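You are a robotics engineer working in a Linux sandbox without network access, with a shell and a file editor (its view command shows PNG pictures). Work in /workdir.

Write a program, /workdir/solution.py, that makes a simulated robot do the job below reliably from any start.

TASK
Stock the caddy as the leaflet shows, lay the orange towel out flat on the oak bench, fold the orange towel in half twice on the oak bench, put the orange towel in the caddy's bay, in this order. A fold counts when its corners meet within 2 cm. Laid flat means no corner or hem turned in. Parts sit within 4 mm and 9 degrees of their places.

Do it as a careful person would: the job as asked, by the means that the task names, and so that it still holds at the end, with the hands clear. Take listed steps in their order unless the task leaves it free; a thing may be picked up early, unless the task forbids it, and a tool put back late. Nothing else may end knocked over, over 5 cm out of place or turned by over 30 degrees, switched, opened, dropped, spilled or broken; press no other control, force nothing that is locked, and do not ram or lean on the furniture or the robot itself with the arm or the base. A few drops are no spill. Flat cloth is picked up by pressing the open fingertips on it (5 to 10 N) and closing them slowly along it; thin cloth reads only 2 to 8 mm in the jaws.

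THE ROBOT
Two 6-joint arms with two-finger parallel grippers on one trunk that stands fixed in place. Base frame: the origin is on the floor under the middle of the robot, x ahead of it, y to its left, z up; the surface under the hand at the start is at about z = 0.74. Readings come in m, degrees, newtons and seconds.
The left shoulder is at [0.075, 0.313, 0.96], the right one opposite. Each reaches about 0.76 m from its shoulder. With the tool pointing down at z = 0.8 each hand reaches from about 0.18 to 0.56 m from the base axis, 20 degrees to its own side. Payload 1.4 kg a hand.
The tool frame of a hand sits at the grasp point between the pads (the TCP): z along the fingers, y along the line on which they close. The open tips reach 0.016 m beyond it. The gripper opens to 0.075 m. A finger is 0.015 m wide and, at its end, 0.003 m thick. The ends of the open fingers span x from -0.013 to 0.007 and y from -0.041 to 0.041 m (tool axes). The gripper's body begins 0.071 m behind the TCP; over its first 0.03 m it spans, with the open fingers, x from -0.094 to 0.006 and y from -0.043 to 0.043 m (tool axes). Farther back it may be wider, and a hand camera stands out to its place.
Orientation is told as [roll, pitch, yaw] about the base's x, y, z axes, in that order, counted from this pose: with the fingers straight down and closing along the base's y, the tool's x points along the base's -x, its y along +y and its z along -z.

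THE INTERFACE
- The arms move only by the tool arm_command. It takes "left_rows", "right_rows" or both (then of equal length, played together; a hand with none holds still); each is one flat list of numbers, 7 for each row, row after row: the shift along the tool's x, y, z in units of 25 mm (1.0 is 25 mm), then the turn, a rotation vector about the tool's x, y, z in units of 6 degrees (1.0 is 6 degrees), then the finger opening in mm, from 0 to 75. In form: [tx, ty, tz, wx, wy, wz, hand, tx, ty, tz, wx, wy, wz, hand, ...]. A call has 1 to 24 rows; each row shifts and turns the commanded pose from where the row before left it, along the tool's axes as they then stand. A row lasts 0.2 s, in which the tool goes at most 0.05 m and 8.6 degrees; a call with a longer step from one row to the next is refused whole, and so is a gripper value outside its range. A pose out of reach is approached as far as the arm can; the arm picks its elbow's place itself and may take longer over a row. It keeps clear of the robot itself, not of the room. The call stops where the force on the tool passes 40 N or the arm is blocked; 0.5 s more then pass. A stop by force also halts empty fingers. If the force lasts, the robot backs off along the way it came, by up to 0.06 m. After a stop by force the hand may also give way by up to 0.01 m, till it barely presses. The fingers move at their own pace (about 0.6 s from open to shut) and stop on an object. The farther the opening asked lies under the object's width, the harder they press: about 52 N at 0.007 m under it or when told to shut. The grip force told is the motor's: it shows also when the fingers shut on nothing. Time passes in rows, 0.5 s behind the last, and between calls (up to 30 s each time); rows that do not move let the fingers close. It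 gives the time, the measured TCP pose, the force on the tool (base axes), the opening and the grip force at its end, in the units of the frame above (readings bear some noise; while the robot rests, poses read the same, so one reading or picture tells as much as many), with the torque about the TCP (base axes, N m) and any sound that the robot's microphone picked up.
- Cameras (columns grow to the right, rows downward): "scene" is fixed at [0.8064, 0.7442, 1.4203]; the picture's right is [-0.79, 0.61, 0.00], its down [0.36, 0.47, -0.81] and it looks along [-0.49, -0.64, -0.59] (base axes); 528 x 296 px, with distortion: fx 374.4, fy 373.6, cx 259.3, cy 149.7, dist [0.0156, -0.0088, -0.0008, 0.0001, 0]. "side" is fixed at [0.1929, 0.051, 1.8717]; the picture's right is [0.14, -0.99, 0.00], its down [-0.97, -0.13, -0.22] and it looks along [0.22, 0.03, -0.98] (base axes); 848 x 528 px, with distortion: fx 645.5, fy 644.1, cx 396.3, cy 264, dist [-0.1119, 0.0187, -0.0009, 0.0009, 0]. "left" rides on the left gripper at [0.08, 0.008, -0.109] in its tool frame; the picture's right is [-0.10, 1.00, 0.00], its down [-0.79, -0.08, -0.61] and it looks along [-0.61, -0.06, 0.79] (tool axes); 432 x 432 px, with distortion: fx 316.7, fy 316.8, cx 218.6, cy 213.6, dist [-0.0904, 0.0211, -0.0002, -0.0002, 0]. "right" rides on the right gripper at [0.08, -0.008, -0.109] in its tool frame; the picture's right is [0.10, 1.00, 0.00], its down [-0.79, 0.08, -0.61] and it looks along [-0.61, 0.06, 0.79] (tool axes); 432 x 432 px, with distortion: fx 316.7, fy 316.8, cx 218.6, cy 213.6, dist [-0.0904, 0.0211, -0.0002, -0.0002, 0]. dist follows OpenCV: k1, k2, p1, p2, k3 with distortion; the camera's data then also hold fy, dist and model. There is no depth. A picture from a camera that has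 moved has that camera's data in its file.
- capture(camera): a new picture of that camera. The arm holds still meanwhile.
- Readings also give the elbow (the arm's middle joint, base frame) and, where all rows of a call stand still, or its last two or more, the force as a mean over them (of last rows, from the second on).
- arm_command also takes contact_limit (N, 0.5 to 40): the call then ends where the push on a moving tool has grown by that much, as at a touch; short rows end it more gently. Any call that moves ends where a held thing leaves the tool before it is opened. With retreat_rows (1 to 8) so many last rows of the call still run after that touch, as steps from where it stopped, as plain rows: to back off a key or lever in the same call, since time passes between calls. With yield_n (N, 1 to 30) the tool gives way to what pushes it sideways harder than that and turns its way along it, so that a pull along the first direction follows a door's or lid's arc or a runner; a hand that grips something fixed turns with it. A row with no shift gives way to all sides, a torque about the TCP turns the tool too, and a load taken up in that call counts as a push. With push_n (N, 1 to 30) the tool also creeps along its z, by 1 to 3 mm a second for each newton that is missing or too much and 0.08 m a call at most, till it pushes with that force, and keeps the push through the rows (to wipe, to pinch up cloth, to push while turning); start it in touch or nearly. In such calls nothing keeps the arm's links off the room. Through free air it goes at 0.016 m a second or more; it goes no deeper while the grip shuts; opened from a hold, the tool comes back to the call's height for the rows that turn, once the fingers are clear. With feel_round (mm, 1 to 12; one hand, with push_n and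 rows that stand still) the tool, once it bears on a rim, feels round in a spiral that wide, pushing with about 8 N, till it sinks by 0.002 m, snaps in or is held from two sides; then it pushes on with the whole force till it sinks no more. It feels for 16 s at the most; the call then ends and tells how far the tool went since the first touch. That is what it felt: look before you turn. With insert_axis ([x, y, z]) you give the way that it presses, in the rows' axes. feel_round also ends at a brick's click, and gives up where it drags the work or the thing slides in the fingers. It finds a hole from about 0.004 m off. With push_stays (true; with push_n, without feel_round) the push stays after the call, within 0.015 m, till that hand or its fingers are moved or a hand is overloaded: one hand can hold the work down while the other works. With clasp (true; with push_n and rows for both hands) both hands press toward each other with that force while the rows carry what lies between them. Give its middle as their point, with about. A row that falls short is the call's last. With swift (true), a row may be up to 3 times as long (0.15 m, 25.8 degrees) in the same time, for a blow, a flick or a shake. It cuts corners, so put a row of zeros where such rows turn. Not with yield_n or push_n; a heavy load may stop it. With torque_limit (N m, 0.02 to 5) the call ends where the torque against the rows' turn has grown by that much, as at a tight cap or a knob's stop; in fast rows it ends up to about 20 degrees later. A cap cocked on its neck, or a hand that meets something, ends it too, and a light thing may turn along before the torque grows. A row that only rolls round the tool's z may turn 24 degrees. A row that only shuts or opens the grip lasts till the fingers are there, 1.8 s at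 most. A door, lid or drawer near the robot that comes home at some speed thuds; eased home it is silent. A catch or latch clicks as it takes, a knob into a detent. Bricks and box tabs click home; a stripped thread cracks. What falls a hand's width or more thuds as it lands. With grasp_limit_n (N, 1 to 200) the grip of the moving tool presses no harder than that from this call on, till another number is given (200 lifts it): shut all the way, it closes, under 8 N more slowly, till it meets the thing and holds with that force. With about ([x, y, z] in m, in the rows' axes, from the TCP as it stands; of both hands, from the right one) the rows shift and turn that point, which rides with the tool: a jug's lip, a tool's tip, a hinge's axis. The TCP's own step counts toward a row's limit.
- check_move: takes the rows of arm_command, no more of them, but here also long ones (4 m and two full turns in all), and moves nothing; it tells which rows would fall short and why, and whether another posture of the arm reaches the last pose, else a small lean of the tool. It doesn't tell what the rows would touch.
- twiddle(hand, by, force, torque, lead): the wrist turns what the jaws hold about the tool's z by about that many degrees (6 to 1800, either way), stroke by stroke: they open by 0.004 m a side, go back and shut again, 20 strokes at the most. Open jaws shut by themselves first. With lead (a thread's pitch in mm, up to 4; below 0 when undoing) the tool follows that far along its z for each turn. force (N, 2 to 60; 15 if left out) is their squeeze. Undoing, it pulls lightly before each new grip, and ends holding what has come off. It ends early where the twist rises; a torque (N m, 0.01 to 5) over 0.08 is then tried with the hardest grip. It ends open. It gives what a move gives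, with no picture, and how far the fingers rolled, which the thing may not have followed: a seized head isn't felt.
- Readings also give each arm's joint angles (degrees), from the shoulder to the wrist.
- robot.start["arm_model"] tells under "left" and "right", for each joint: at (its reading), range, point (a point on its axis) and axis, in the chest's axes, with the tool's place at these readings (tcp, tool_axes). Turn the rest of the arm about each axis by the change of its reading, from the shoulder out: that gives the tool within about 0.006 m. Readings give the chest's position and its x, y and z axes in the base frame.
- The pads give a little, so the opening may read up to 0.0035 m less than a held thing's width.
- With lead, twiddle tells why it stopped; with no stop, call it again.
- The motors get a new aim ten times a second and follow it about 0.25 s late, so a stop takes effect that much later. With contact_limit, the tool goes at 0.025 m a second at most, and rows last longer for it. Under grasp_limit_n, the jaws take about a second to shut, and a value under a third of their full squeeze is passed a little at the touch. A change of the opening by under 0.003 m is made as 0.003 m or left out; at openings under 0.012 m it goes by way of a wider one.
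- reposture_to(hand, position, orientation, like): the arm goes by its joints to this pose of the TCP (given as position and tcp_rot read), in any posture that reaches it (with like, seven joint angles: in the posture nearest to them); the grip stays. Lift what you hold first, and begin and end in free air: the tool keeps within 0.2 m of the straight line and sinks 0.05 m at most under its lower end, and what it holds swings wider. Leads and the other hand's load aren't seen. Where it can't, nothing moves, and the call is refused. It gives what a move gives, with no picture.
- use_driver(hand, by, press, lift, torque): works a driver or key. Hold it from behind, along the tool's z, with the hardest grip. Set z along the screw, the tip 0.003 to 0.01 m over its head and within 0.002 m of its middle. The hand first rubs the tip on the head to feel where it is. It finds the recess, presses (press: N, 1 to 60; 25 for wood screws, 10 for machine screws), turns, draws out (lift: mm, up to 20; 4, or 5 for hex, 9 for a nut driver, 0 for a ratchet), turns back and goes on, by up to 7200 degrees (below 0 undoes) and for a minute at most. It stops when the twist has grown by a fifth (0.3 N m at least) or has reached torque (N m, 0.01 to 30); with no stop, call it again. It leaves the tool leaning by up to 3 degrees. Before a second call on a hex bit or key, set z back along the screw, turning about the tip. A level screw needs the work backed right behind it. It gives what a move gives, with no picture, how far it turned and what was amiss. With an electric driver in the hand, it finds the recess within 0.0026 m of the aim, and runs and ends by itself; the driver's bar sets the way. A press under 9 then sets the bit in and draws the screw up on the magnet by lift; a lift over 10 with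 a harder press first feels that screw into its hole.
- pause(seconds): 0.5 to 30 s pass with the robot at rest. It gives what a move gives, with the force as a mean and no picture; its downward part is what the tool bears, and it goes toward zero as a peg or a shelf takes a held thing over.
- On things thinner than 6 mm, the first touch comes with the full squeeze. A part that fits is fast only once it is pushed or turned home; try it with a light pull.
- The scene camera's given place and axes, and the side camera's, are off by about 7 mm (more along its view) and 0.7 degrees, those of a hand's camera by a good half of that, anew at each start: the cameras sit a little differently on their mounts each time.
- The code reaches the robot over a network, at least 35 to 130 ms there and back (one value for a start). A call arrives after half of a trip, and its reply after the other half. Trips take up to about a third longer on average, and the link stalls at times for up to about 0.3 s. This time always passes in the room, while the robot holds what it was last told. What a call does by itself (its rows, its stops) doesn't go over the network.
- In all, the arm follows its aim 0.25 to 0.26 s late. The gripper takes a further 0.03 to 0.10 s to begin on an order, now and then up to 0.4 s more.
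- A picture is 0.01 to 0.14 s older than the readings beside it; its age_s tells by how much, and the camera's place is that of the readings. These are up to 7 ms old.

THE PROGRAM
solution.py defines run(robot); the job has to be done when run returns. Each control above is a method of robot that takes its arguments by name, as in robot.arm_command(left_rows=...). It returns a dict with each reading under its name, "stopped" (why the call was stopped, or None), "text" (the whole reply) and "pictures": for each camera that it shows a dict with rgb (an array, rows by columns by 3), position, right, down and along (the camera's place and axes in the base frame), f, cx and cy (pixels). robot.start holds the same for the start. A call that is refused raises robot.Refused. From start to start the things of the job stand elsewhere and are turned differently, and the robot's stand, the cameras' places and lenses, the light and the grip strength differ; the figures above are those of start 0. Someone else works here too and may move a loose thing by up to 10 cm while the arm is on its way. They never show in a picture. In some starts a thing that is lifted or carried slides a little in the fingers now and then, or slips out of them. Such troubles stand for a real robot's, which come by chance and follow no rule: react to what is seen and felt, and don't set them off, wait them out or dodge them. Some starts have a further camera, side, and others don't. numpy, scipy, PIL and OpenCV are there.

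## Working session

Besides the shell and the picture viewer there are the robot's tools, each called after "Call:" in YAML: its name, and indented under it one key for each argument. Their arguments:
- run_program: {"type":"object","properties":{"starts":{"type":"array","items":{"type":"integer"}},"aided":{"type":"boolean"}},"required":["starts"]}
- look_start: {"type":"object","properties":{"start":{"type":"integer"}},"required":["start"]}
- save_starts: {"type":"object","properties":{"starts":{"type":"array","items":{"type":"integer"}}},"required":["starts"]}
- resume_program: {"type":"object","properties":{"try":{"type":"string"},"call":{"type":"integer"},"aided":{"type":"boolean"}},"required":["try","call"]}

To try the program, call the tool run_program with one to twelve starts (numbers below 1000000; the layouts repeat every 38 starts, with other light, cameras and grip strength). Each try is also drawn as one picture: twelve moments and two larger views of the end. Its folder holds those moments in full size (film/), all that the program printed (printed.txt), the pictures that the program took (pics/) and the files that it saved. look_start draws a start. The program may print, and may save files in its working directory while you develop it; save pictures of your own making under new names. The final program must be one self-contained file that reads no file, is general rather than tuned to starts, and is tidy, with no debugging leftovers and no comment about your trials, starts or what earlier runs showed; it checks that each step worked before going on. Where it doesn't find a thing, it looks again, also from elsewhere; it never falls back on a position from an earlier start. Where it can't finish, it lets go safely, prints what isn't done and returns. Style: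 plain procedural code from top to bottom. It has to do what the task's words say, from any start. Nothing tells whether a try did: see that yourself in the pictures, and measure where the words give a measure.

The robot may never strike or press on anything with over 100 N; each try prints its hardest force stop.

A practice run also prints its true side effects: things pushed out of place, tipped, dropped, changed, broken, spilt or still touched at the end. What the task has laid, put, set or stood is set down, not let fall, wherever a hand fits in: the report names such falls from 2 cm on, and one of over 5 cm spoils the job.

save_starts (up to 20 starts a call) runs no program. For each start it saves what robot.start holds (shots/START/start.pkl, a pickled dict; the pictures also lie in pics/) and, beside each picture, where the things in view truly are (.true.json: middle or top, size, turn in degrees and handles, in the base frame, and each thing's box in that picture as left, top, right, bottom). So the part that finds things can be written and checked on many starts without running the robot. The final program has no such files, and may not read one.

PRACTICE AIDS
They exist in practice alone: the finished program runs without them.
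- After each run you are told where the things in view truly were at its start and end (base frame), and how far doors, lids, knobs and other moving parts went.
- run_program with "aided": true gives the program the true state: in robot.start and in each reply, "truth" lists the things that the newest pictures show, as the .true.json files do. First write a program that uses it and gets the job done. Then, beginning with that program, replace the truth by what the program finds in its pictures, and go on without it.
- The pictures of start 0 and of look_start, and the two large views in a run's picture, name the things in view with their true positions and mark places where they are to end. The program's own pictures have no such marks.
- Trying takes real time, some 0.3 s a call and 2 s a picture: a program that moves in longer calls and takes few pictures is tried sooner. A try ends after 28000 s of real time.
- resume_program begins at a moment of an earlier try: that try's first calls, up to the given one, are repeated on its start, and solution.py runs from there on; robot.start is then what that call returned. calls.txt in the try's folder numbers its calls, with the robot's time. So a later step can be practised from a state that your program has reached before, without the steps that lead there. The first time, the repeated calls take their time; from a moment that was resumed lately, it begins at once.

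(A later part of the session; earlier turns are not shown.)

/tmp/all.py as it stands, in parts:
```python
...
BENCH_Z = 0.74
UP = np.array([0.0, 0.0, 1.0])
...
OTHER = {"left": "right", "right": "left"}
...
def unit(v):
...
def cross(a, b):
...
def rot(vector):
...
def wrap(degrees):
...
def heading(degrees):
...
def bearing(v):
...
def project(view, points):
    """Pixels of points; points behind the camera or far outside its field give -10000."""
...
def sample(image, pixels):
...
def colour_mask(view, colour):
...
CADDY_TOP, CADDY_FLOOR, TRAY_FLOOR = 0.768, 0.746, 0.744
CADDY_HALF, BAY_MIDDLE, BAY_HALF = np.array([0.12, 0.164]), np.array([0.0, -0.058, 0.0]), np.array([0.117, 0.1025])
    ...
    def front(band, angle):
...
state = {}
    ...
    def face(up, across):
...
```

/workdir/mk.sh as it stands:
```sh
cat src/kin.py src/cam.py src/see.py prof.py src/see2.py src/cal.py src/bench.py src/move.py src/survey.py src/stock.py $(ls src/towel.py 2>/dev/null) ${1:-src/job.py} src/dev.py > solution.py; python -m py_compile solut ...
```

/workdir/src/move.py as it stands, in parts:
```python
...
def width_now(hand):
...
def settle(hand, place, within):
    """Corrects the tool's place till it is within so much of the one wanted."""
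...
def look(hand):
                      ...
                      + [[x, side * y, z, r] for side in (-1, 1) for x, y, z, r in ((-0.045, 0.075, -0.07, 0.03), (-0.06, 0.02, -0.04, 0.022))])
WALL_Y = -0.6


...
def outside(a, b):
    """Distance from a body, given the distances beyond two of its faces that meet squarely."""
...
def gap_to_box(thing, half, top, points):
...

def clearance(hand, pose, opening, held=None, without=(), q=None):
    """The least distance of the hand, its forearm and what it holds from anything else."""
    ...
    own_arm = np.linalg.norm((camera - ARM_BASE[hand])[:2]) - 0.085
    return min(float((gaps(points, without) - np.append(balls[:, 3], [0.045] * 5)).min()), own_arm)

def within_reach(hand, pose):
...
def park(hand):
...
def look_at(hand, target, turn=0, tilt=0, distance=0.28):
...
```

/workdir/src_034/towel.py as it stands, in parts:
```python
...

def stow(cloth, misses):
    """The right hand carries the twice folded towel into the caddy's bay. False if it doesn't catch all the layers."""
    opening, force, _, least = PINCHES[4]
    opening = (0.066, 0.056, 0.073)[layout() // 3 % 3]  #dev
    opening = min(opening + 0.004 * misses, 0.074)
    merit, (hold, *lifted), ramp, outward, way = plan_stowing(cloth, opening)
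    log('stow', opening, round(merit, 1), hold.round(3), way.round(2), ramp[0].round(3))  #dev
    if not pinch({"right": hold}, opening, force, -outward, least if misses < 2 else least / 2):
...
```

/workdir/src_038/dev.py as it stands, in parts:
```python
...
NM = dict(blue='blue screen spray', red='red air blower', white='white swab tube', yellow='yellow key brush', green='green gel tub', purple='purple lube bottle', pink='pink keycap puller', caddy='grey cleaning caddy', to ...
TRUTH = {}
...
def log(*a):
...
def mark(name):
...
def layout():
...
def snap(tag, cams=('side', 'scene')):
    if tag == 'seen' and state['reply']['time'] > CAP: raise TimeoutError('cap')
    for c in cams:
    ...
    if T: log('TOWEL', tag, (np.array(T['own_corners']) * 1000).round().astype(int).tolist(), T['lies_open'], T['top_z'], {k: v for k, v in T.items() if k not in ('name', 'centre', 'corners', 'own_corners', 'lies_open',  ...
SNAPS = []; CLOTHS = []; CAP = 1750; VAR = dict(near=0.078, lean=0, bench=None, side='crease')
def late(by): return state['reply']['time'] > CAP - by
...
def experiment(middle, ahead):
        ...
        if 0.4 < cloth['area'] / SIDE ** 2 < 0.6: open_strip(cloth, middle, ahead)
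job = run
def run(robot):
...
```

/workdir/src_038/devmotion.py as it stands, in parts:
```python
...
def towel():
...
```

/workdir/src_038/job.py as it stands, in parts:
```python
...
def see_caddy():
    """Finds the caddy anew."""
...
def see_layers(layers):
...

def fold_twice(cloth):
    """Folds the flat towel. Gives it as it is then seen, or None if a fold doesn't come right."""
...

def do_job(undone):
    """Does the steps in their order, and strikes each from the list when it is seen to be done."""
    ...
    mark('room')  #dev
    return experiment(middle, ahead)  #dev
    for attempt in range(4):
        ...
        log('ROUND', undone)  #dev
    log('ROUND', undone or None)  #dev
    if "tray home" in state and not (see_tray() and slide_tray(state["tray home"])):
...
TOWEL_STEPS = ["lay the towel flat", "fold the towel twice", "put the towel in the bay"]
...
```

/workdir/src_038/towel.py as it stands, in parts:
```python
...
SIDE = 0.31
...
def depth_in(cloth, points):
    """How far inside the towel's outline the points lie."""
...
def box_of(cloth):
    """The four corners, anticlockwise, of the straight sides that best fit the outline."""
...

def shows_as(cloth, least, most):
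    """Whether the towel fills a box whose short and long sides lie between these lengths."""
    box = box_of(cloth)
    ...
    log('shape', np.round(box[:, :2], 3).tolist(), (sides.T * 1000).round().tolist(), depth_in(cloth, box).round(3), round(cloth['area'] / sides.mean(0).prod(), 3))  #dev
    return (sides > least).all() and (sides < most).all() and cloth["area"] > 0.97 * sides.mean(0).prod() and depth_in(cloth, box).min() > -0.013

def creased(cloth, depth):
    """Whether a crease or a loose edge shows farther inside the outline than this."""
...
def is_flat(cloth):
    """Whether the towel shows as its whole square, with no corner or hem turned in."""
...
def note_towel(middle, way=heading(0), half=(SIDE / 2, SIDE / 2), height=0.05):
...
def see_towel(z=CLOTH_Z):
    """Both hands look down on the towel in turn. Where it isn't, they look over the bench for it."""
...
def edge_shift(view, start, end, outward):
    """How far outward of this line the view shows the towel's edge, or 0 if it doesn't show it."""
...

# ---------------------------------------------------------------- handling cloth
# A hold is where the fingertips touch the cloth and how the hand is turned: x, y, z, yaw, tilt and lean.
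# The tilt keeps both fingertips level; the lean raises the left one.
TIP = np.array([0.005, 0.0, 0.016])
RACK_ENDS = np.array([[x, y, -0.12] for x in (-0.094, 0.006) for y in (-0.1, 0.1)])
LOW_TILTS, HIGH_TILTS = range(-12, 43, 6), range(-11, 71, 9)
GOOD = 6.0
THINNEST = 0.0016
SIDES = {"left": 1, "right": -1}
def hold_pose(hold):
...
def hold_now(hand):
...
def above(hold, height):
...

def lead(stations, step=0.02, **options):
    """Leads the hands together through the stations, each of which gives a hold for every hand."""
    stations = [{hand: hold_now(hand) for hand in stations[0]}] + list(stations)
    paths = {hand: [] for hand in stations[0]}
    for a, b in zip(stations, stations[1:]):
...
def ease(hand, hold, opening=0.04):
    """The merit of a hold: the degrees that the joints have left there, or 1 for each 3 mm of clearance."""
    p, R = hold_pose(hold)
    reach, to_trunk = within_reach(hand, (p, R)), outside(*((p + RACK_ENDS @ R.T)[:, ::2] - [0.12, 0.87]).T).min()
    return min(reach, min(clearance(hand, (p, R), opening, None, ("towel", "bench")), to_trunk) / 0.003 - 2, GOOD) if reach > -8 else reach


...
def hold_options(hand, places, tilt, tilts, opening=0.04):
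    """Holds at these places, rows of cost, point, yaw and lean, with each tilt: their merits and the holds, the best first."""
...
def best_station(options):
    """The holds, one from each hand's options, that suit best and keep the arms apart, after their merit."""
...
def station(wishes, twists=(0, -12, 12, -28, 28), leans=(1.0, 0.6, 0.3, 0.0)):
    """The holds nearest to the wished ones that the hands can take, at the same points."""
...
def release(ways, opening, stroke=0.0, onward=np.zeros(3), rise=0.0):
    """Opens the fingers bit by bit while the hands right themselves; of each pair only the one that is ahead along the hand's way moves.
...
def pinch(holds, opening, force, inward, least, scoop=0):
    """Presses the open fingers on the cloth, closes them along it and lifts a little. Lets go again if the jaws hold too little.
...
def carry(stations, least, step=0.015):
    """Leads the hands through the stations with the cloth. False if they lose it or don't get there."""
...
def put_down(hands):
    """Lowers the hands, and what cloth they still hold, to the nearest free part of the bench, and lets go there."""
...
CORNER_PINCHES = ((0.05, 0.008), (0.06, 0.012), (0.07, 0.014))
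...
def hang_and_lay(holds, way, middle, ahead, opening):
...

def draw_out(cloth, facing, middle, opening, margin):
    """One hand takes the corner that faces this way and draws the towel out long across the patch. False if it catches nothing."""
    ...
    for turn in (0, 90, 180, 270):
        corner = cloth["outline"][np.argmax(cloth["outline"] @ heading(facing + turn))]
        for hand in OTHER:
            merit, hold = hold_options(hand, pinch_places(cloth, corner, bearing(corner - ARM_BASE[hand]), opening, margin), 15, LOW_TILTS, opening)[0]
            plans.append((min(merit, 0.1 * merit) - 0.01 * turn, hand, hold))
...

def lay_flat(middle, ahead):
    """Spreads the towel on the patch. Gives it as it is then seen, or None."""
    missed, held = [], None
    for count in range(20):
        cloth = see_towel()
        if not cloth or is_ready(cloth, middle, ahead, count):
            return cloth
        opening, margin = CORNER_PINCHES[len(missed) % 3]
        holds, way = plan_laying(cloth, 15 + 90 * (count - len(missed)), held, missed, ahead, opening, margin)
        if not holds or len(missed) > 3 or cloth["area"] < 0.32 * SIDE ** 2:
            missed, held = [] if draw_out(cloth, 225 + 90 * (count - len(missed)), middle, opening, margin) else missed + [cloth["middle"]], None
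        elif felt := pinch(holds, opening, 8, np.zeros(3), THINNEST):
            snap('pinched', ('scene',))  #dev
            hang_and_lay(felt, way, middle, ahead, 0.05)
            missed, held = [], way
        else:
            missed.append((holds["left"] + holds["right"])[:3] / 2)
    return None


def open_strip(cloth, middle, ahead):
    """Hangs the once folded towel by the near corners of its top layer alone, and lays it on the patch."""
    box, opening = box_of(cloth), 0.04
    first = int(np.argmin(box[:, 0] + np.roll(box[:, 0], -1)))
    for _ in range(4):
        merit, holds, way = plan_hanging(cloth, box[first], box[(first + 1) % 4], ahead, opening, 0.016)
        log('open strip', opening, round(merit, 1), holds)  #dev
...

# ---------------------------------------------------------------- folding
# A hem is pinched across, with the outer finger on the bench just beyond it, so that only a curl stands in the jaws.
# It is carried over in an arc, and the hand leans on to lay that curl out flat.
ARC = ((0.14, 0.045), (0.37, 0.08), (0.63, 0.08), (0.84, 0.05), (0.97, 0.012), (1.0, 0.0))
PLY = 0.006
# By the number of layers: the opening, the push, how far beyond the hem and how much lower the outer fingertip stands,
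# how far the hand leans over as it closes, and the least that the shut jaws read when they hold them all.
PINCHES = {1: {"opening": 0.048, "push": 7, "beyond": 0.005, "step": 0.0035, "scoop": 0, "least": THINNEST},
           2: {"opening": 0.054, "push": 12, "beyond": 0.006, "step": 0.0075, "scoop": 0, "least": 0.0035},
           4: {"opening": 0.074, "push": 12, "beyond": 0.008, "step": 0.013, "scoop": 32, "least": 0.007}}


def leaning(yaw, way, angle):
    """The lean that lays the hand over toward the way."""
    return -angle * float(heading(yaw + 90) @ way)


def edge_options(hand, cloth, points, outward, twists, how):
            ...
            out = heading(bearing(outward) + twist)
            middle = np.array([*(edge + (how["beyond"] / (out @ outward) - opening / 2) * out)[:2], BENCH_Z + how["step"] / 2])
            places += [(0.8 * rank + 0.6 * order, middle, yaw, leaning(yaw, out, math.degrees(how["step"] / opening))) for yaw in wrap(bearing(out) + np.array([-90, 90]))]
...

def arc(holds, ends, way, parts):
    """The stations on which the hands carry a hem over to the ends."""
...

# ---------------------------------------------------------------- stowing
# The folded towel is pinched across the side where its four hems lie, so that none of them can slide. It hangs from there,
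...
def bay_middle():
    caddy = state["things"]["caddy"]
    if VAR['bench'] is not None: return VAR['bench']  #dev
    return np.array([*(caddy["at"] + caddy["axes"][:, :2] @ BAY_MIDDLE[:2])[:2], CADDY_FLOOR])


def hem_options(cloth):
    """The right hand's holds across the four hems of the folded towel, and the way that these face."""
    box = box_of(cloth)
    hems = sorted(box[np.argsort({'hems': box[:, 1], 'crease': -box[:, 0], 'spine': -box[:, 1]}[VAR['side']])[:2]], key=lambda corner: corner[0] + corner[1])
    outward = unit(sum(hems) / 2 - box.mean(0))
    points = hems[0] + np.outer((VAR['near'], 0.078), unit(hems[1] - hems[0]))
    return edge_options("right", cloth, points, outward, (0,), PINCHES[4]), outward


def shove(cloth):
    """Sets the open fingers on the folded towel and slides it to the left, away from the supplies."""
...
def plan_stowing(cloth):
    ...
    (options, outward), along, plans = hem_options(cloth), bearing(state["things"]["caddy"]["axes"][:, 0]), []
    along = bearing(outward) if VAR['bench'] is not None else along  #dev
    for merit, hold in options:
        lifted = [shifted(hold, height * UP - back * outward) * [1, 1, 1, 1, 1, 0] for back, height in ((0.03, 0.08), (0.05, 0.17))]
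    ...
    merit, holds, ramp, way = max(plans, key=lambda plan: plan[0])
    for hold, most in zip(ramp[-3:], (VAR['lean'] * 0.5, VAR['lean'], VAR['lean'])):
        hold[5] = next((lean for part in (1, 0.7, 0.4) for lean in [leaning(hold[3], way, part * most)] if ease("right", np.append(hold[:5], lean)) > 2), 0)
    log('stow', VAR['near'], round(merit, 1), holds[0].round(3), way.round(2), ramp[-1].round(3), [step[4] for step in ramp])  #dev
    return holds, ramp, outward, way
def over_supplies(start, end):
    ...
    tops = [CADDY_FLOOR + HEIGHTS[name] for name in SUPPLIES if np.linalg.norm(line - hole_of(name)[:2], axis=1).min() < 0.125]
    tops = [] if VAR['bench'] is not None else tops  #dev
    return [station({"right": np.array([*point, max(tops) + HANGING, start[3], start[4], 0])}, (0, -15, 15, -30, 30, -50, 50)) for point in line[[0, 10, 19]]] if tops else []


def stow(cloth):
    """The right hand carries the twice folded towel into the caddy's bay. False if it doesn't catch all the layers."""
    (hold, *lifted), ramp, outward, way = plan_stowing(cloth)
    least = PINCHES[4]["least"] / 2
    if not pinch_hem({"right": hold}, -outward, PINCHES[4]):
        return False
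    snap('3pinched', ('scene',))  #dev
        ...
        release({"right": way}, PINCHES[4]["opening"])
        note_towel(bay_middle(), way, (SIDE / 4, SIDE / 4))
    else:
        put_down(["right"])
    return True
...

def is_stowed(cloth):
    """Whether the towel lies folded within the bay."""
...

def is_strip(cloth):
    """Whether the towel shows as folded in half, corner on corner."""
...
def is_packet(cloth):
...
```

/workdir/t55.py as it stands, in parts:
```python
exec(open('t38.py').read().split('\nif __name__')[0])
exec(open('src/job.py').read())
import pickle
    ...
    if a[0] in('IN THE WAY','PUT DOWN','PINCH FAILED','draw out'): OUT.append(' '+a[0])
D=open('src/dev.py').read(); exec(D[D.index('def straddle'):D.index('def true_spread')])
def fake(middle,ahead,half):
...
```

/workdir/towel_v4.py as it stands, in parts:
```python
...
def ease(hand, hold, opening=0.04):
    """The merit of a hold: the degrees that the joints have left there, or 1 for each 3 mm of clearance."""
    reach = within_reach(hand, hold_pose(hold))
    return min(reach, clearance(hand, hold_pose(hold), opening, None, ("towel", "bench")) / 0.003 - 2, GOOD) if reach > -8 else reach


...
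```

```bash
cd /workdir && python - <<'E'
p='src/move.py'; s=open(p).read()
s=s.replace('''WALL_Y = -0.6
''','''HAND_HULL = np.array([[x, side * y, z] for side in (-1, 1) for y, z, xs in ((0.065, -0.06, (-0.094, -0.043, 0.008)), (0.065, -0.12, (-0.094, 0.008)), (0.054, -0.022, (-0.055, 0.008)),
                                                                          (0.043, 0.016, (-0.015, 0.008)), (0.004, -0.119, (0.05, 0.1))) for x in xs])
WALL_Y = -0.6
''')
s=s.replace('''def clearance(hand, pose''','''def to_trunk(pose):
    """How far the hand is from where the robot stops it short of the rail that runs across its front."""
    x, _, z = (pose[0] + HAND_HULL @ pose[1].T).T
    return float(np.minimum(outside(x - 0.161, z - 0.872), outside(x - 0.045, z - 1.0)).min())


def clearance(hand, pose''')
s=s.replace('''np.append(balls[:, 3], [0.045] * 5)).min()), own_arm)''','''np.append(balls[:, 3], [0.045] * 5)).min()), own_arm, 1.5 * to_trunk(pose))''')
open(p,'w').write(s)

p='src/towel.py'; s=open(p).read()
def rep(a,b,n=1):
    global s
    assert s.count(a)>=1,a
    s=s.replace(a,b) if n==0 else s.replace(a,b,n)
def between(a,b,new):
    global s
    i=s.index(a); j=s.index(b,i) if b else len(s); s=s[:i]+new+s[j:]
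rep('''RACK_ENDS = np.array([[x, y, -0.12] for x in (-0.094, 0.006) for y in (-0.1, 0.1)])
''','')
rep('''    p, R = hold_pose(hold)
    reach, to_trunk = within_reach(hand, (p, R)), outside(*((p + RACK_ENDS @ R.T)[:, ::2] - [0.12, 0.87]).T).min()
    return min(reach, min(clearance(hand, (p, R), opening, None, ("towel", "bench")), to_trunk) / 0.003 - 2, GOOD) if reach > -8 else reach
''','''    reach = within_reach(hand, hold_pose(hold))
    return min(reach, clearance(hand, hold_pose(hold), opening, None, ("towel", "bench")) / 0.003 - 2, GOOD) if reach > -8 else reach
''')
rep('''def lead(stations, step=0.02, **options):
    """Leads the hands together through the stations, each of which gives a hold for every hand."""
    stations = [{hand: hold_now(hand) for hand in stations[0]}] + list(stations)
''','''def off_trunk(hand, hold):
    """The hold, tilted or set forward as far as it takes to keep the hand off the robot's trunk."""
    changes = sorted(((ahead, more) for ahead in np.arange(0, 0.06, 0.003) for more in range(-30, 31, 2)), key=lambda change: 3000 * change[0] + abs(change[1]))
    holds = (hold + [ahead, 0, 0, 0, more, 0] for ahead, more in changes if not more or LOW_TILTS[0] <= hold[4] + more <= 46)
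    return next((near for near in holds if to_trunk(hold_pose(near)) > 0.005 and (near[4] == hold[4] or within_reach(hand, hold_pose(near)) > 0)), hold)


def lead(stations, step=0.02, **options):
    """Leads the hands together through the stations, each of which gives a hold for every hand."""
    stations = [{hand: hold_now(hand) for hand in stations[0]}] + [{hand: off_trunk(hand, hold) for hand, hold in holds.items()} for holds in stations]
''')
# seeing the corners
rep('''# ---------------------------------------------------------------- handling cloth
''','''def corner_of(cloth, way):
    """The corner of the towel's box that lies this way and to the right of it, and the two ways that lead outward from it."""
    box = box_of(cloth)
    k = int(np.argmax(box @ (way + cross(way, UP))))
    return box[k], np.array([unit(box[k] - box[k - 1]), unit(box[k] - box[(k + 1) % 4])])


def corner_score(shade, inside):
    """How well each cell of a picture from above shows as a corner: two edges lead away from it, beyond which it gets darker or the towel ends."""
    rim = ndimage.binary_dilation(inside) & ~ndimage.binary_erosion(inside, iterations=3, border_value=1)
    edges = []
    for turned in (np.asarray, np.transpose):
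        drop = ndimage.maximum_filter1d(np.roll(turned(shade), 2, 0) - np.roll(turned(shade), -2, 0), 3, axis=0)
        drop = np.where(turned(rim), 0.1, np.clip(drop, -0.1, 0.1) * turned(inside))
        slanted = [np.mean([np.roll(drop, (round(slope * k), k), (0, 1)) for k in range(6, 50, 3)], axis=0) for slope in np.arange(-0.42, 0.43, 0.06)]
        edges.append(turned(np.max(slanted, axis=0)))
    return np.minimum(*edges) * inside


def loose_corners(view, corner, ways):
    """The corners of the layers that the view shows near this corner of the towel: first the top layer's, then the outermost ones."""
    span = np.arange(-0.075, 0.03, 0.0005)
    points = corner + span[:, None, None] * ways[0] + span[None, :, None] * ways[1]
    pixels = project(view, points)
    labels, count = ndimage.label(ndimage.binary_opening(sample(colour_mask(view, "orange"), pixels) * (sample(view["clear"], pixels) > 0.99) > 0.5, iterations=2))
    inside = labels == 1 + np.argmax(np.bincount(labels.ravel(), minlength=2)[1:])
    score = corner_score(cv2.GaussianBlur(sample(np.log(view["colour"][..., :2].sum(-1) + 20), pixels), (0, 0), 1.2), inside)[60:, 60:]
    points, inside = points[60:, 60:], inside[60:, 60:]
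    if inside.sum() < 400:
        return []
    outermost = [points[inside][np.argmax(points[inside] @ (slant @ ways))] for slant in np.array([[1, 1], [2.1, 1], [1, 2.1]])]
    peaks = points[(score > 0.05) & (score == ndimage.maximum_filter(score, 7))]
    return [min(peaks, key=lambda peak: peak @ ways.sum(0), default=outermost[0])] + outermost


def see_corners(hand, cloth, way, top):
    """The hand looks straight down on a corner of the folded towel, whose top lies at that height, for the corners of its layers."""
    corner, ways = corner_of(cloth, way)
    park(OTHER[hand])
    state["grip"][hand] = 75.0
    view = look_at(hand, corner - 0.008 * ways.sum(0), 0, -22, 0.21)
    corners = loose_corners(view, np.append(corner[:2], top - 0.001), ways) if view else []
    log('CORNERS', hand, round(top, 3), round(1000 * spread(corners)), (np.array(corners + [corner])[:, :2] * 1000).round(1).tolist(), ways[0].round(3).tolist(), true_corners())  #dev
    return corners


def spread(corners):
    """The widest distance between these corners, seen from above."""
    return max((np.linalg.norm((a - b)[:2]) for a in corners for b in corners), default=math.inf)


def bounds(corners, ways):
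    """The middle and the outer corner of the least box, along these ways, that holds the corners."""
    own, back = np.array(corners) @ ways.T, np.linalg.pinv(ways).T
    return (own.min(0) + own.max(0)) / 2 @ back, own.max(0) @ back


# ---------------------------------------------------------------- handling cloth
''')
rep('''        corner = cloth["outline"][np.argmax(cloth["outline"] @ heading(facing + turn))]
''','''        corner = cloth["outline"][np.argmax(cloth["outline"] @ heading(facing + turn))]
        corner = corner + (CADDY_FLOOR - BENCH_Z) * UP * on_caddy(corner[None])
''')
rep('''def draw_out(''','''def on_caddy(points):
    return gap_to_box(state["things"]["caddy"], CADDY_HALF, CADDY_TOP, points).min() < 0


def draw_out(''')
between('def lay_flat(','def open_strip(','')
rep('''# ---------------------------------------------------------------- folding
''','''def lay_flat(middle, ahead):
    """Spreads the towel on the patch. Gives it as it is then seen, or None."""
    missed, held, opened = [], None, -9
    for count in range(20):
        cloth = see_towel()
        if not cloth or is_ready(cloth, middle, ahead, count):
            return cloth
        if count > opened + 2 and shows_as(cloth, (0.13, 0.28), (0.2, 0.35), 0.9, 0.035):
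            open_strip(cloth, middle, ahead)
            missed, held, opened = [], None, count
            continue
        opening, margin = CORNER_PINCHES[len(missed) % 3]
        holds, way = plan_laying(cloth, 15 + 90 * (count - len(missed)), held, missed, ahead, opening, margin)
        if not holds or len(missed) > 3 or cloth["area"] < 0.32 * SIDE ** 2:
            missed, held = [] if draw_out(cloth, 225 + 90 * (count - len(missed)), middle, opening, margin) else missed + [cloth["middle"]], None
        elif felt := pinch(holds, opening, 8, np.zeros(3), THINNEST):
            snap('pinched', ('scene',))  #dev
            hang_and_lay(felt, way, middle, ahead, 0.05)
            missed, held = [], way
        else:
            missed.append((holds["left"] + holds["right"])[:3] / 2)
    return None


# ---------------------------------------------------------------- folding
''')
rep('''def shows_as(cloth, least, most):
    """Whether the towel fills a box whose short and long sides lie between these lengths."""''','''def shows_as(cloth, least, most, share=0.97, blunt=0.013):
    """Whether the towel fills that share of a box whose short and long sides lie between these lengths, and comes that near to its corners."""''')
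rep('''cloth["area"] > 0.97 * sides.mean(0).prod() and depth_in(cloth, box).min() > -0.013''','''cloth["area"] > share * sides.mean(0).prod() and depth_in(cloth, box).min() > -blunt''')
between('ARC = (','def leaning(','''PLY = 0.006
# The three legs of a hem's way, rows of the part of the way and the height above its end: when it is turned over, and when it is only set right.
ARC = (((0.14, 0.045), (0.37, 0.08), (0.63, 0.08), (0.84, 0.05)), ((0.97, 0.012),), ((1.0, 0.0),))
HOP = (((0.0, 0.02),), ((1.0, 0.01),), ((1.0, 0.0),))
# By the number of layers: the opening, the push, how far beyond the hem the outer fingertip stands, at what level and how much
# lower than the inner one, how far the hand leans over as it closes, and the least that the shut jaws read when they hold them all.
PINCHES = {1: {"opening": 0.048, "push": 7, "beyond": 0.005, "level": BENCH_Z, "step": 0.0035, "scoop": 0, "least": THINNEST},
           2: {"opening": 0.054, "push": 12, "beyond": 0.006, "level": BENCH_Z, "step": 0.0075, "scoop": 0, "least": 0.0035},
           4: {"opening": 0.074, "push": 12, "beyond": 0.008, "level": BENCH_Z, "step": 0.013, "scoop": 32, "least": 0.0135}}


''')
rep('''BENCH_Z + how["step"] / 2])''','''how["level"] + how["step"] / 2])''')
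between('def arc(','# ---------------------------------------------------------------- stowing','''def arc(holds, ends, way, parts, over):
    """The stations on which the hands carry a hem to the ends. If it is turned over, they turn and lean with it."""
    stations = []
    for part, height in parts:
        wishes = {}
        for hand, hold in holds.items():
            yaw = hold[3] + over * part * wrap(bearing(mirrored(heading(hold[3]), way)) - hold[3])
            wishes[hand] = np.array([*(hold[:3] + part * (ends[hand] - hold[:3]) + height * UP), yaw, min(hold[4], 20) if over else hold[4], leaning(yaw, way, 35 * over * part)])
        stations.append(station(wishes))
    return stations


def edges_at(corner, outward, aside, farther=False):
    """Stretches of the two edges that meet in this corner, rows of two ends and the way outward. Those farther off, if asked for, come first."""
    near = [(corner - 0.008 * aside, corner - 0.05 * aside, outward), (corner - 0.006 * outward, corner - 0.036 * outward, aside)]
    across = corner - (SIDE / 2 + 0.003) * aside
    return [(corner - 0.05 * aside, corner - 0.12 * aside, outward), (across - 0.006 * outward, across - 0.036 * outward, -aside)] * farther + near


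def lay_hem(holds, ends, way, how, legs, edges):
    """Carries the held hem to lie at the ends, and lets go of it. Twice on the way each hand looks at the edges that it is to meet, and follows them.

    Gives how far these had moved, or None if the hem was lost."""
    moved = {hand: np.zeros(3) for hand in holds}
    for parts, step, most in zip(legs, (0.015, 0.01, 0.006), (0.04, 0.008, 0)):
        stations = arc(holds, {hand: end + moved[hand] for hand, end in ends.items()}, way, parts, legs is ARC)
        if not carry(stations, 0.7 * how["least"], step):
            return put_down(holds)
        for hand in holds if most else ():
            view, change = look(hand), np.zeros(3)
            for start, end, outward in edges[hand]:
                change += edge_shift(view, start + moved[hand] + change, end + moved[hand] + change, outward) * outward
            moved[hand] += np.clip(change, -most, most)
        if most: snap('over' if most > 0.02 else 'low', ('scene',))  #dev
    for hand, hold in stations[-1].items():
        settle(hand, hold_pose(off_trunk(hand, hold))[0], 0.002)
        log('down', hand, np.round(hold_now(hand), 4), np.round(hold, 4), moved[hand].round(4)); look(hand)  #dev
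    snap('down', ('scene',))  #dev
    release({hand: way for hand in holds}, how["opening"] + 0.012, how.get("stroke", 0.03), rise=0.006 * (len(holds) > 1))
    return moved


def fold_once(cloth, misses):
    """Both hands take the far corners and lay them on the near ones. Gives where these then lie, or None.

    The top layer is laid a little to the right: it is the inner one of the second fold, and then comes out longer on the left."""
    box = box_of(cloth)
    near, far = (dict(zip(("right", "left"), sorted(part, key=lambda corner: corner[1]))) for part in np.split(box[np.argsort(box[:, 0])], 2))
    way = unit(sum(near.values()) - sum(far.values()))
    outward = {hand: unit(far[hand] - far[OTHER[hand]]) for hand in far}
    how = dict(PINCHES[1], opening=PINCHES[1]["opening"] + 0.006 * misses)
    merit, holds = best_station({hand: edge_options(hand, cloth, far[hand] - np.outer((0.01, 0.025, 0.045), outward[hand]), -way, side * np.array([45, 37, 55, 30]), how)
                                 for hand, side in SIDES.items()})
    log('fold1', round(merit, 1), holds)  #dev
    holds = pinch_hem(holds, way, how)
    if not holds:
        return None
    log('holds', holds); snap('1pinched', ('scene',))  #dev
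    aims = {"left": 0.004 * way + 0.006 * outward["right"], "right": 0.010 * way + 0.014 * outward["right"]}
    ends = {hand: np.append((near[hand] + mirrored(hold[:3] - far[hand], way) + aims[hand])[:2], hold[2] + 2 * PLY) for hand, hold in holds.items()}
    note_towel(box.mean(0) + SIDE / 4 * way, way, (SIDE / 4, SIDE / 2))
    moved = lay_hem(holds, ends, way, how, ARC, {hand: edges_at(corner, way, outward[hand]) for hand, corner in near.items()})
    return moved and {hand: corner + moved[hand] - 0.002 * (way + outward[hand]) for hand, corner in near.items()}


def fold_again(cloth, corners, misses):
    """One hand takes the strip's left end, near its loose corners, and lays these on the corners at its right end.

    Gives the outer corner of the lower half and how far from it the topmost corner belongs, or None."""
    (taken, (_, leftward)), (met, ways) = corner_of(cloth, heading(180)), corner_of(cloth, heading(-90))
    way, near, plans = unit(met - taken), ways[1], []
    (upper, _), (lower, outer) = bounds(corners["left"], ways), bounds(corners["right"], ways)
    how = dict(PINCHES[2], opening=PINCHES[2]["opening"] + 0.006 * misses)
    for hand in OTHER:
        merit, hold = edge_options(hand, cloth, taken - np.outer((0.042, 0.06, 0.078), near), leftward, (0, -12, 12), how)[0]
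        ends = [(0.06 * (30 - lean), met + mirrored(hold[:3] - taken, way) + 0.025 * UP, hold[3], leaning(hold[3], way, lean)) for lean in (30, 15, 0)]
        plans.append((min(merit, hold_options(hand, ends, 10, LOW_TILTS)[0][0]) + (hand == "left"), hand, hold))
    log('fold2', how['opening'], [(round(p[0], 1), p[1], p[2].round(3)) for p in plans])  #dev
    _, hand, hold = max(plans, key=lambda plan: plan[0])
    park(OTHER[hand])
    holds = pinch_hem({hand: hold}, way, how)
    if not holds:
        return None
    log('holds', holds); snap('2pinched', ('scene',))  #dev
    note_towel(cloth["middle"] + SIDE / 4 * way, way, (SIDE / 4, SIDE / 4))
    state["hems"], outer[2] = way, BENCH_Z + PLY
    end = lower + mirrored(holds[hand][:3] - upper, way) - 0.003 * way
    moved = lay_hem(holds, {hand: np.append(end[:2], holds[hand][2] + 4 * PLY)}, way, how, ARC, {hand: edges_at(outer, way, near, True)})
    return moved and (outer + moved[hand] - 0.002 * (way + near), lower - outer + mirrored(upper - corners["left"][0], way) - 0.012 * way + 0.002 * (way + near))


def trim(cloth, top, under, lie, floor, step):
    """One hand takes the upper half of the twice folded towel by its hems and lays it so that its top corner lies that far from the corner under it.

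    The outer fingertip passes over the lower half, by so much lower than the inner one. Gives what the jaws read and where the corner under it lies."""
    corner, (way, near) = corner_of(cloth, state["hems"])
    how = dict(PINCHES[2], opening=0.06, push=10, beyond=min(0.004, (top - corner) @ way + 0.016), level=floor + 0.0125 - step, step=step, least=0.0056, stroke=VAR['stroke'])
    plans = [(merit, hand, hold) for hand in OTHER for merit, hold in edge_options(hand, cloth, corner - np.outer((0.042, 0.06, 0.078), near), way, (0, -12, 12), how)[:1]]
    log('trim', step, round(how['beyond'], 4), how['stroke'], (top[:2] * 1000).round(1), (under[:2] * 1000).round(1), (lie[:2] * 1000).round(1), [(round(p[0], 1), p[1], p[2].round(3)) for p in plans])  #dev
    merit, hand, hold = max(plans, key=lambda plan: plan[0])
    if merit < -4:
        return None, under
    park(OTHER[hand])
    holds = pinch({hand: hold}, how["opening"], how["push"], -way, THINNEST)
    width = width_now(hand) if holds else 0.0
    log('holds', holds, width); snap('tpinched', ('scene',))  #dev
    if not how["least"] < width < 0.0113:
        if holds:
            release({hand: way}, how["opening"])
        return width, under
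    holds[hand][2], under = floor + 0.025, np.append(under[:2], floor + PLY)
    end = holds[hand][:3] + (under + lie - top) * [1, 1, 0]
    moved = lay_hem(holds, {hand: end}, way, how, HOP, {hand: edges_at(under + 0.002 * (way + near), way, near, True)})
    return width, under + (moved[hand] if moved else 0)


''')
between('def hem_options(','def shove(','''def hem_options(cloth):
    """The right hand's holds across the four hems of the folded towel, and the way that these face."""
    corner, (outward, near) = corner_of(cloth, state["hems"])
    return edge_options("right", cloth, [corner - 0.078 * near], outward, (0,), PINCHES[4]), outward


''')
rep('''    if VAR['bench'] is not None: return VAR['bench']  #dev
''','')
rep('''    along = bearing(outward) if VAR['bench'] is not None else along  #dev
''','')
rep('''    tops = [] if VAR['bench'] is not None else tops  #dev
''','')
between('''    for hold, most in zip(ramp[-3:]''','''    log('stow',''','')
rep('''log('stow', VAR['near'], ''','''log('stow', ''')
rep('''def stow(cloth):
    """The right hand carries the twice folded towel into the caddy's bay. False if it doesn't catch all the layers."""
    (hold, *lifted), ramp, outward, way = plan_stowing(cloth)
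    least = PINCHES[4]["least"] / 2
    if not pinch_hem({"right": hold}, -outward, PINCHES[4]):
''','''def stow(cloth, misses):
    """The right hand carries the twice folded towel into the caddy's bay. False if it doesn't catch all the layers."""
    (hold, *lifted), ramp, outward, way = plan_stowing(cloth)
    least = PINCHES[2]["least"]
    park("left")
    if not pinch_hem({"right": hold}, -outward, dict(PINCHES[4], least=PINCHES[4]["least"] - 0.002 * max(0, misses - 1))):
''')
rep('''        note_towel(bay_middle(), way, (SIDE / 4, SIDE / 4))
''','''        note_towel(bay_middle(), way, (SIDE / 4, SIDE / 4))
        state["hems"] = way
''')
between('def is_stowed(','def is_strip(','''def in_bay(cloth):
    reach = np.abs(((cloth["outline"] - bay_middle()) @ state["things"]["caddy"]["axes"])[:, :2]).max(0)
    log('bay', (reach - BAY_HALF).round(3))  #dev
    return (reach < BAY_HALF + 0.006).all()


''')
open(p,'w').write(s)

p='src/job.py'; s=open(p).read()
between('def fold_twice(','def do_job(','''def fold_to_strip(cloth):
    """Folds the flat towel once. Gives it as it is then seen and where its lower corners lie, or None."""
    for misses in range(4):
        under = fold_once(cloth, misses)
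        cloth = see_layers(2 if under else 1)
        if under and cloth:
            return cloth, under
        if not cloth or not is_flat(cloth):
            break
    return None


def fold_to_packet(cloth, under, slack):
    """Checks the first fold at both ends, and makes the second. Gives what fold_again gives."""
    for misses in range(4):
        if not cloth or not is_strip(cloth):
            break
        corners = {hand: see_corners(hand, cloth, heading(way), BENCH_Z + 2 * PLY) for hand, way in (("right", -90), ("left", 180))}
        if not all(corners.values()):
            break
        corners = {hand: seen + [under[hand]] * (not misses) for hand, seen in corners.items()}
        log('STRIP', [round(1000 * spread(c), 1) for c in corners.values()], {h[0]: (u[:2] * 1000).round(1).tolist() for h, u in under.items()})  #dev
        if spread(corners["right"]) > 0.017 + slack or spread(corners["left"]) > 0.021:
            break
        if lower := fold_again(cloth, corners, misses):
            return lower
        cloth = see_layers(2)
    return None


def square_up(see, floor, under, lie, within):
    """Looks at the twice folded towel, and trims its upper half till all four corners lie within so much. Gives it as it is then seen, or None."""
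    step = 0.002
    for attempt in range(6):
        cloth = see()
        corners = cloth and shows_as(cloth, 0.125, 0.205, 0.85, 0.04) and see_corners("right", cloth, state["hems"], floor + 4 * PLY)
        if not corners or spread(corners) > 0.06:
            break
        off = spread(corners + [under] * (under is not None))
        log('PACKET', round(1000 * off, 1), None if under is None else (under[:2] * 1000).round(1), is_packet(cloth), creased(cloth, 0.034))  #dev
        if off < within + 0.0007 * attempt and is_packet(cloth) and not forced(attempt, floor):
            return cloth
        if attempt == 5:
            break
        width, under = trim(cloth, corners[0], corner_of(cloth, state["hems"])[0] if under is None else under, lie, floor, step)
        if width is None:
            return cloth if off < within + 0.003 and is_packet(cloth) else None
        step += 0.004 * (width <= 0.0056) - 0.004 * (width >= 0.0113)
    return None


def stow_towel(cloth, lie, slack):
    """Puts the folded towel into the bay. False if it doesn't then lie there with its corners together."""
    hems = state["hems"]
    for attempt in range(6):
        see_caddy()
        if not attempt and hem_options(cloth)[0][0][0] < 2:
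            shove(cloth)
        elif stow(cloth, attempt):
            lie = rot(UP * math.radians(bearing(state["hems"]) - bearing(hems))) @ lie
            cloth = square_up(see_stowed, CADDY_FLOOR, None, lie, 0.018)
            snap('end', ('scene',))  #dev
            return bool(cloth) and in_bay(cloth)
        cloth = square_up(lambda: see_layers(4), BENCH_Z, None, lie, 0.017 + slack)
        if not cloth:
            break
    return False


''')
between('''    return experiment(''','''    log('ROUND', undone or None)''','''    for slack in np.linspace(0, 0.003, 8):
        undone[:] = TOWEL_STEPS
        cloth = lay_flat(middle, ahead)
        mark('laid')  #dev
        if not cloth:
            break
        del undone[0]
        strip = fold_to_strip(cloth)
        lower = strip and fold_to_packet(*strip, slack)
        cloth = lower and square_up(lambda: see_layers(4), BENCH_Z, *lower, 0.0155 + slack)
        if cloth:
            del undone[0]
            if stow_towel(cloth, lower[1], slack):
                del undone[0]
                break
        log('ROUND', undone)  #dev
''')
open(p,'w').write(s)

p='src/dev.py'; s=open(p).read()
between('SNAPS = [];','job = run','''SNAPS = []; CLOTHS = []; CAP = 2100; VAR = dict(stroke=0.0, trims=0)
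def true_corners():
    T = TRUTH.get(NM['towel'])
    return 'true%s' % (np.array(T['own_corners']) * 1000).round().astype(int).tolist() if T else ''
def forced(attempt, floor):
    VAR['stroke'] = 0.03 * ((layout() + attempt) % 2)
    want = state['reply']['time'] < CAP - 350 and ((floor == BENCH_Z and VAR['trims'] < 2) or (floor > BENCH_Z and attempt < 1))
    VAR['trims'] += want
    return want
''')
s=s.replace("if tag == 'seen' and state['reply']['time'] > CAP:","if tag == 'seen' and state['reply']['time'] > CAP:")
open(p,'w').write(s)
E
sh mk.sh; cat t55.py; grep -n "def sample" -A8 src/*.py
```

```text
exec(open('t38.py').read().split('\nif __name__')[0])
exec(open('src/job.py').read())
import pickle
SL=[];OUT=[];VAR=dict(near=float(os.environ.get('NEAR',.078)),lean=0,bench=None,side=os.environ.get('SIDE','crease'))
def snap(*a): pass
def mark(n): pass
def extra(): return ''
def keep(*a): pass
def log(*a):
    if a[0]=='station':
        if 'stow' in OUT[-1] and a[2]['r'][2]>.95: OUT.append(' stow:%d,%d,%d'%(a[2]['r'][2]*1000,*a[2]['r'][3:5]))
        SL.append(a[1])
        if a[1]<-2 and os.environ.get('V'): print('   ',OUT[-1],*a[1:])
    if a[0]=='fold1' and a[1]<0 and os.environ.get('V'): print('   ',a)
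    if a[0] in('fold1',): OUT.append(' f1 %d'%round(a[1]))
    if a[0]=='fold2': OUT.append(' f2 '+'/'.join('%d'%round(p[0]) for p in a[2]))
    if a[0]=='stow': OUT.append(' stow %d yaw%d t%d/%d l%d way%d'%(round(a[2]),a[3][3],a[3][4],a[5][4],a[5][5],bearing(a[4]))+str([int(t) for t in a[6]]))
    if a[0]=='closed' and a[6]: OUT.append(' sc%d'%a[6])
    if a[0]=='straddle': OUT.append(' straddle %d t%d'%(a[1],a[2][4]))
    if a[0]=='open strip': OUT.append(' os %d'%a[2])
    if a[0]=='unfold': OUT.append(' uf '+'/'.join('%d'%round(p[0]) for p in a[1]))
    if a[0]=='shove': OUT.append(' SHOVE'+a[1][0])
    if a[0]=='travel' and state['held']['right']: OUT.append(' lift%d'%(a[2]*100))
    if a[0]=='travel' and a[3]<-0.004: OUT.append(' TR%s%d'%(a[1],a[3]*1000))
    if a[0] in('IN THE WAY','PUT DOWN','PINCH FAILED','draw out'): OUT.append(' '+a[0])
D=open('src/dev.py').read(); exec(D[D.index('def straddle'):D.index('def true_spread')])
def fake(middle,ahead,half):
    span=np.arange(-0.32,0.32,FINE); P=np.stack(np.broadcast_arrays(middle[0]+span[:,None],middle[1]+span[None,:],CLOTH_Z),-1)
    m=((np.abs((P-middle)@ahead)<half[0]+.002)&(np.abs((P-middle)@cross(UP,ahead))<half[1]+.002)).astype(np.float32)
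    g=globals(); old={k:g[k] for k in('project','sample','colour_mask','dark_lines')}
    g.update(project=lambda *a:0,sample=lambda im,p:im,colour_mask=lambda *a:m,dark_lines=lambda v:m*0)
    c=cloth_map([{'clear':m*0+1}],middle); g.update(old); return c
class Robot:
    def __init__(s):
        s.pose={h:(np.array([.29,SIDES[h]*.39,.97]),tool_axes(0)) for h in OTHER}; s.w={h:.075 for h in OTHER}; s.t=0; s.shut=.004; s.calls=0
    def reply(s):
        r={'stopped':None,'time':s.t,'text':''}
        for h,(p,R) in s.pose.items():
            p=p+max(0,.7415-true_pose(h,joints_for(h,p,R))[0][2]+.016)*UP
            r.update({h+'_position':p,h+'_tcp_rot':Rotation.from_matrix(R@TOOL_DOWN.T).as_euler('xyz',degrees=True),h+'_grip_width':s.w[h],h+'_contact_force':[0,0,0]})
        return r
    def arm_command(s,grasp_limit_n=None,**k):
        assert len({len(v) for v in k.values()})==1
        for name,rows in k.items():
            h=name[:-5]; rows=np.reshape(rows,(-1,7)); assert len(rows)<=24 and np.isfinite(rows).all()
            for r in rows:
                assert np.linalg.norm(r[:3])<=2 and np.linalg.norm(r[3:6])*6<=8.6 and 0<=r[6]<=75,r
                p,R=s.pose[h]; s.pose[h]=p+R@r[:3]*.025,R@rot(np.radians(r[3:6]*6)); s.w[h]=max(s.shut,r[6]/1000)
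        s.t+=len(rows)*.2+.7; s.calls+=1; return s.reply()
LAG=LAG*0
look=lambda h:None
edge_shift=lambda *a:0
see_tray=lambda:True
def slide_tray(g): state['things']['tray']['at']=g
def layout(): return S
def part(name):
    for h in OTHER: park(h)
    OUT.append('%s/%d'%(name,round(min(SL))) if SL else name); SL.clear()
for S in map(int,sys.argv[1:]):
    setup(S); t0=time.time(); del state['things']['towel']; OUT.clear()
    R=state['robot']=Robot(); state.update(reply=R.reply(),loose={h:np.zeros(6) for h in OTHER},way={h:np.zeros(6) for h in OTHER},held={h:None for h in OTHER},grip={h:75. for h in OTHER}); state['aim']={h:read_pose(h) for h in OTHER}
    middle,ahead=make_room()
    OUT.append('%2d f%.2f (%.3f %5.2f %3d) r%d%s'%(S,state['front'],*middle[:2],bearing(ahead),1000*gaps(patch_points(middle,ahead),('bench','towel','leaflet')).min(),'T'*('tray home' in state)))
    c=fake(middle,ahead,(.155,.155)); note_towel(middle,ahead)
    for held in (None,ahead)*(not os.environ.get('Q')):
        holds,way=plan_laying(c,15,held,[],ahead,.05,.008); hang_and_lay(pinch(holds,.05,8,np.zeros(3),THINNEST),way,middle,ahead,.05); part(' lay%d'%bearing(way))
    OUT.append(' %d'%(1000*(slope_to(middle,-ahead)[0]-slope_to(middle,-ahead)[-1])[0]))
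    if not os.environ.get('Q'): fold_once(c,0); part('')
    c=fake(middle-.0775*ahead,ahead,(.0775,.155)); R.shut=.008; fold_again(c,0); part('')
    c=fake(middle-.0775*ahead-.0775*cross(UP,ahead),ahead,(.0775,.0775)); R.shut=.016
    m=hem_options(c)[0][0][0]; OUT.append(' hem%.0f'%m)
    if m<2: shove(c); c=fake(c['middle']+[0,.09,0],ahead,(.0775,.0775))
    stow(c); part('')
    if os.environ.get('X'):
        c=fake(middle-.0775*ahead-.0775*cross(UP,ahead),ahead,(.0775,.0775)); VAR['bench']=c['middle']; stow(c); part(''); VAR['bench']=None; straddle(c,.022); part(' str'); R.shut=.008; unfold(c,0); part(' unf'); R.shut=.004; open_strip(fake(middle-.0775*ahead,ahead,(.0775,.155)),middle,ahead); part(' open')
    if S%4==0 and not os.environ.get('Q'):
        draw_out(c,45,middle,.05,.008); part(''); put_down(['left','right'])
    print(''.join(OUT),'%.0fs'%(time.time()-t0),flush=True)
src/cam.py:39:def sample(image, pixels):
src/cam.py-40-    pixels = np.asarray(pixels, np.float32)
src/cam.py-41-    flat = pixels.reshape(-1, pixels.shape[-2], 2) if pixels.ndim > 2 else pixels.reshape(-1, 1, 2)
src/cam.py-42-    values = cv2.remap(image, flat[..., 0], flat[..., 1], cv2.INTER_LINEAR, borderMode=cv2.BORDER_CONSTANT, borderValue=0)
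src/cam.py-43-    return values.reshape(pixels.shape[:-1] + image.shape[2:])
```

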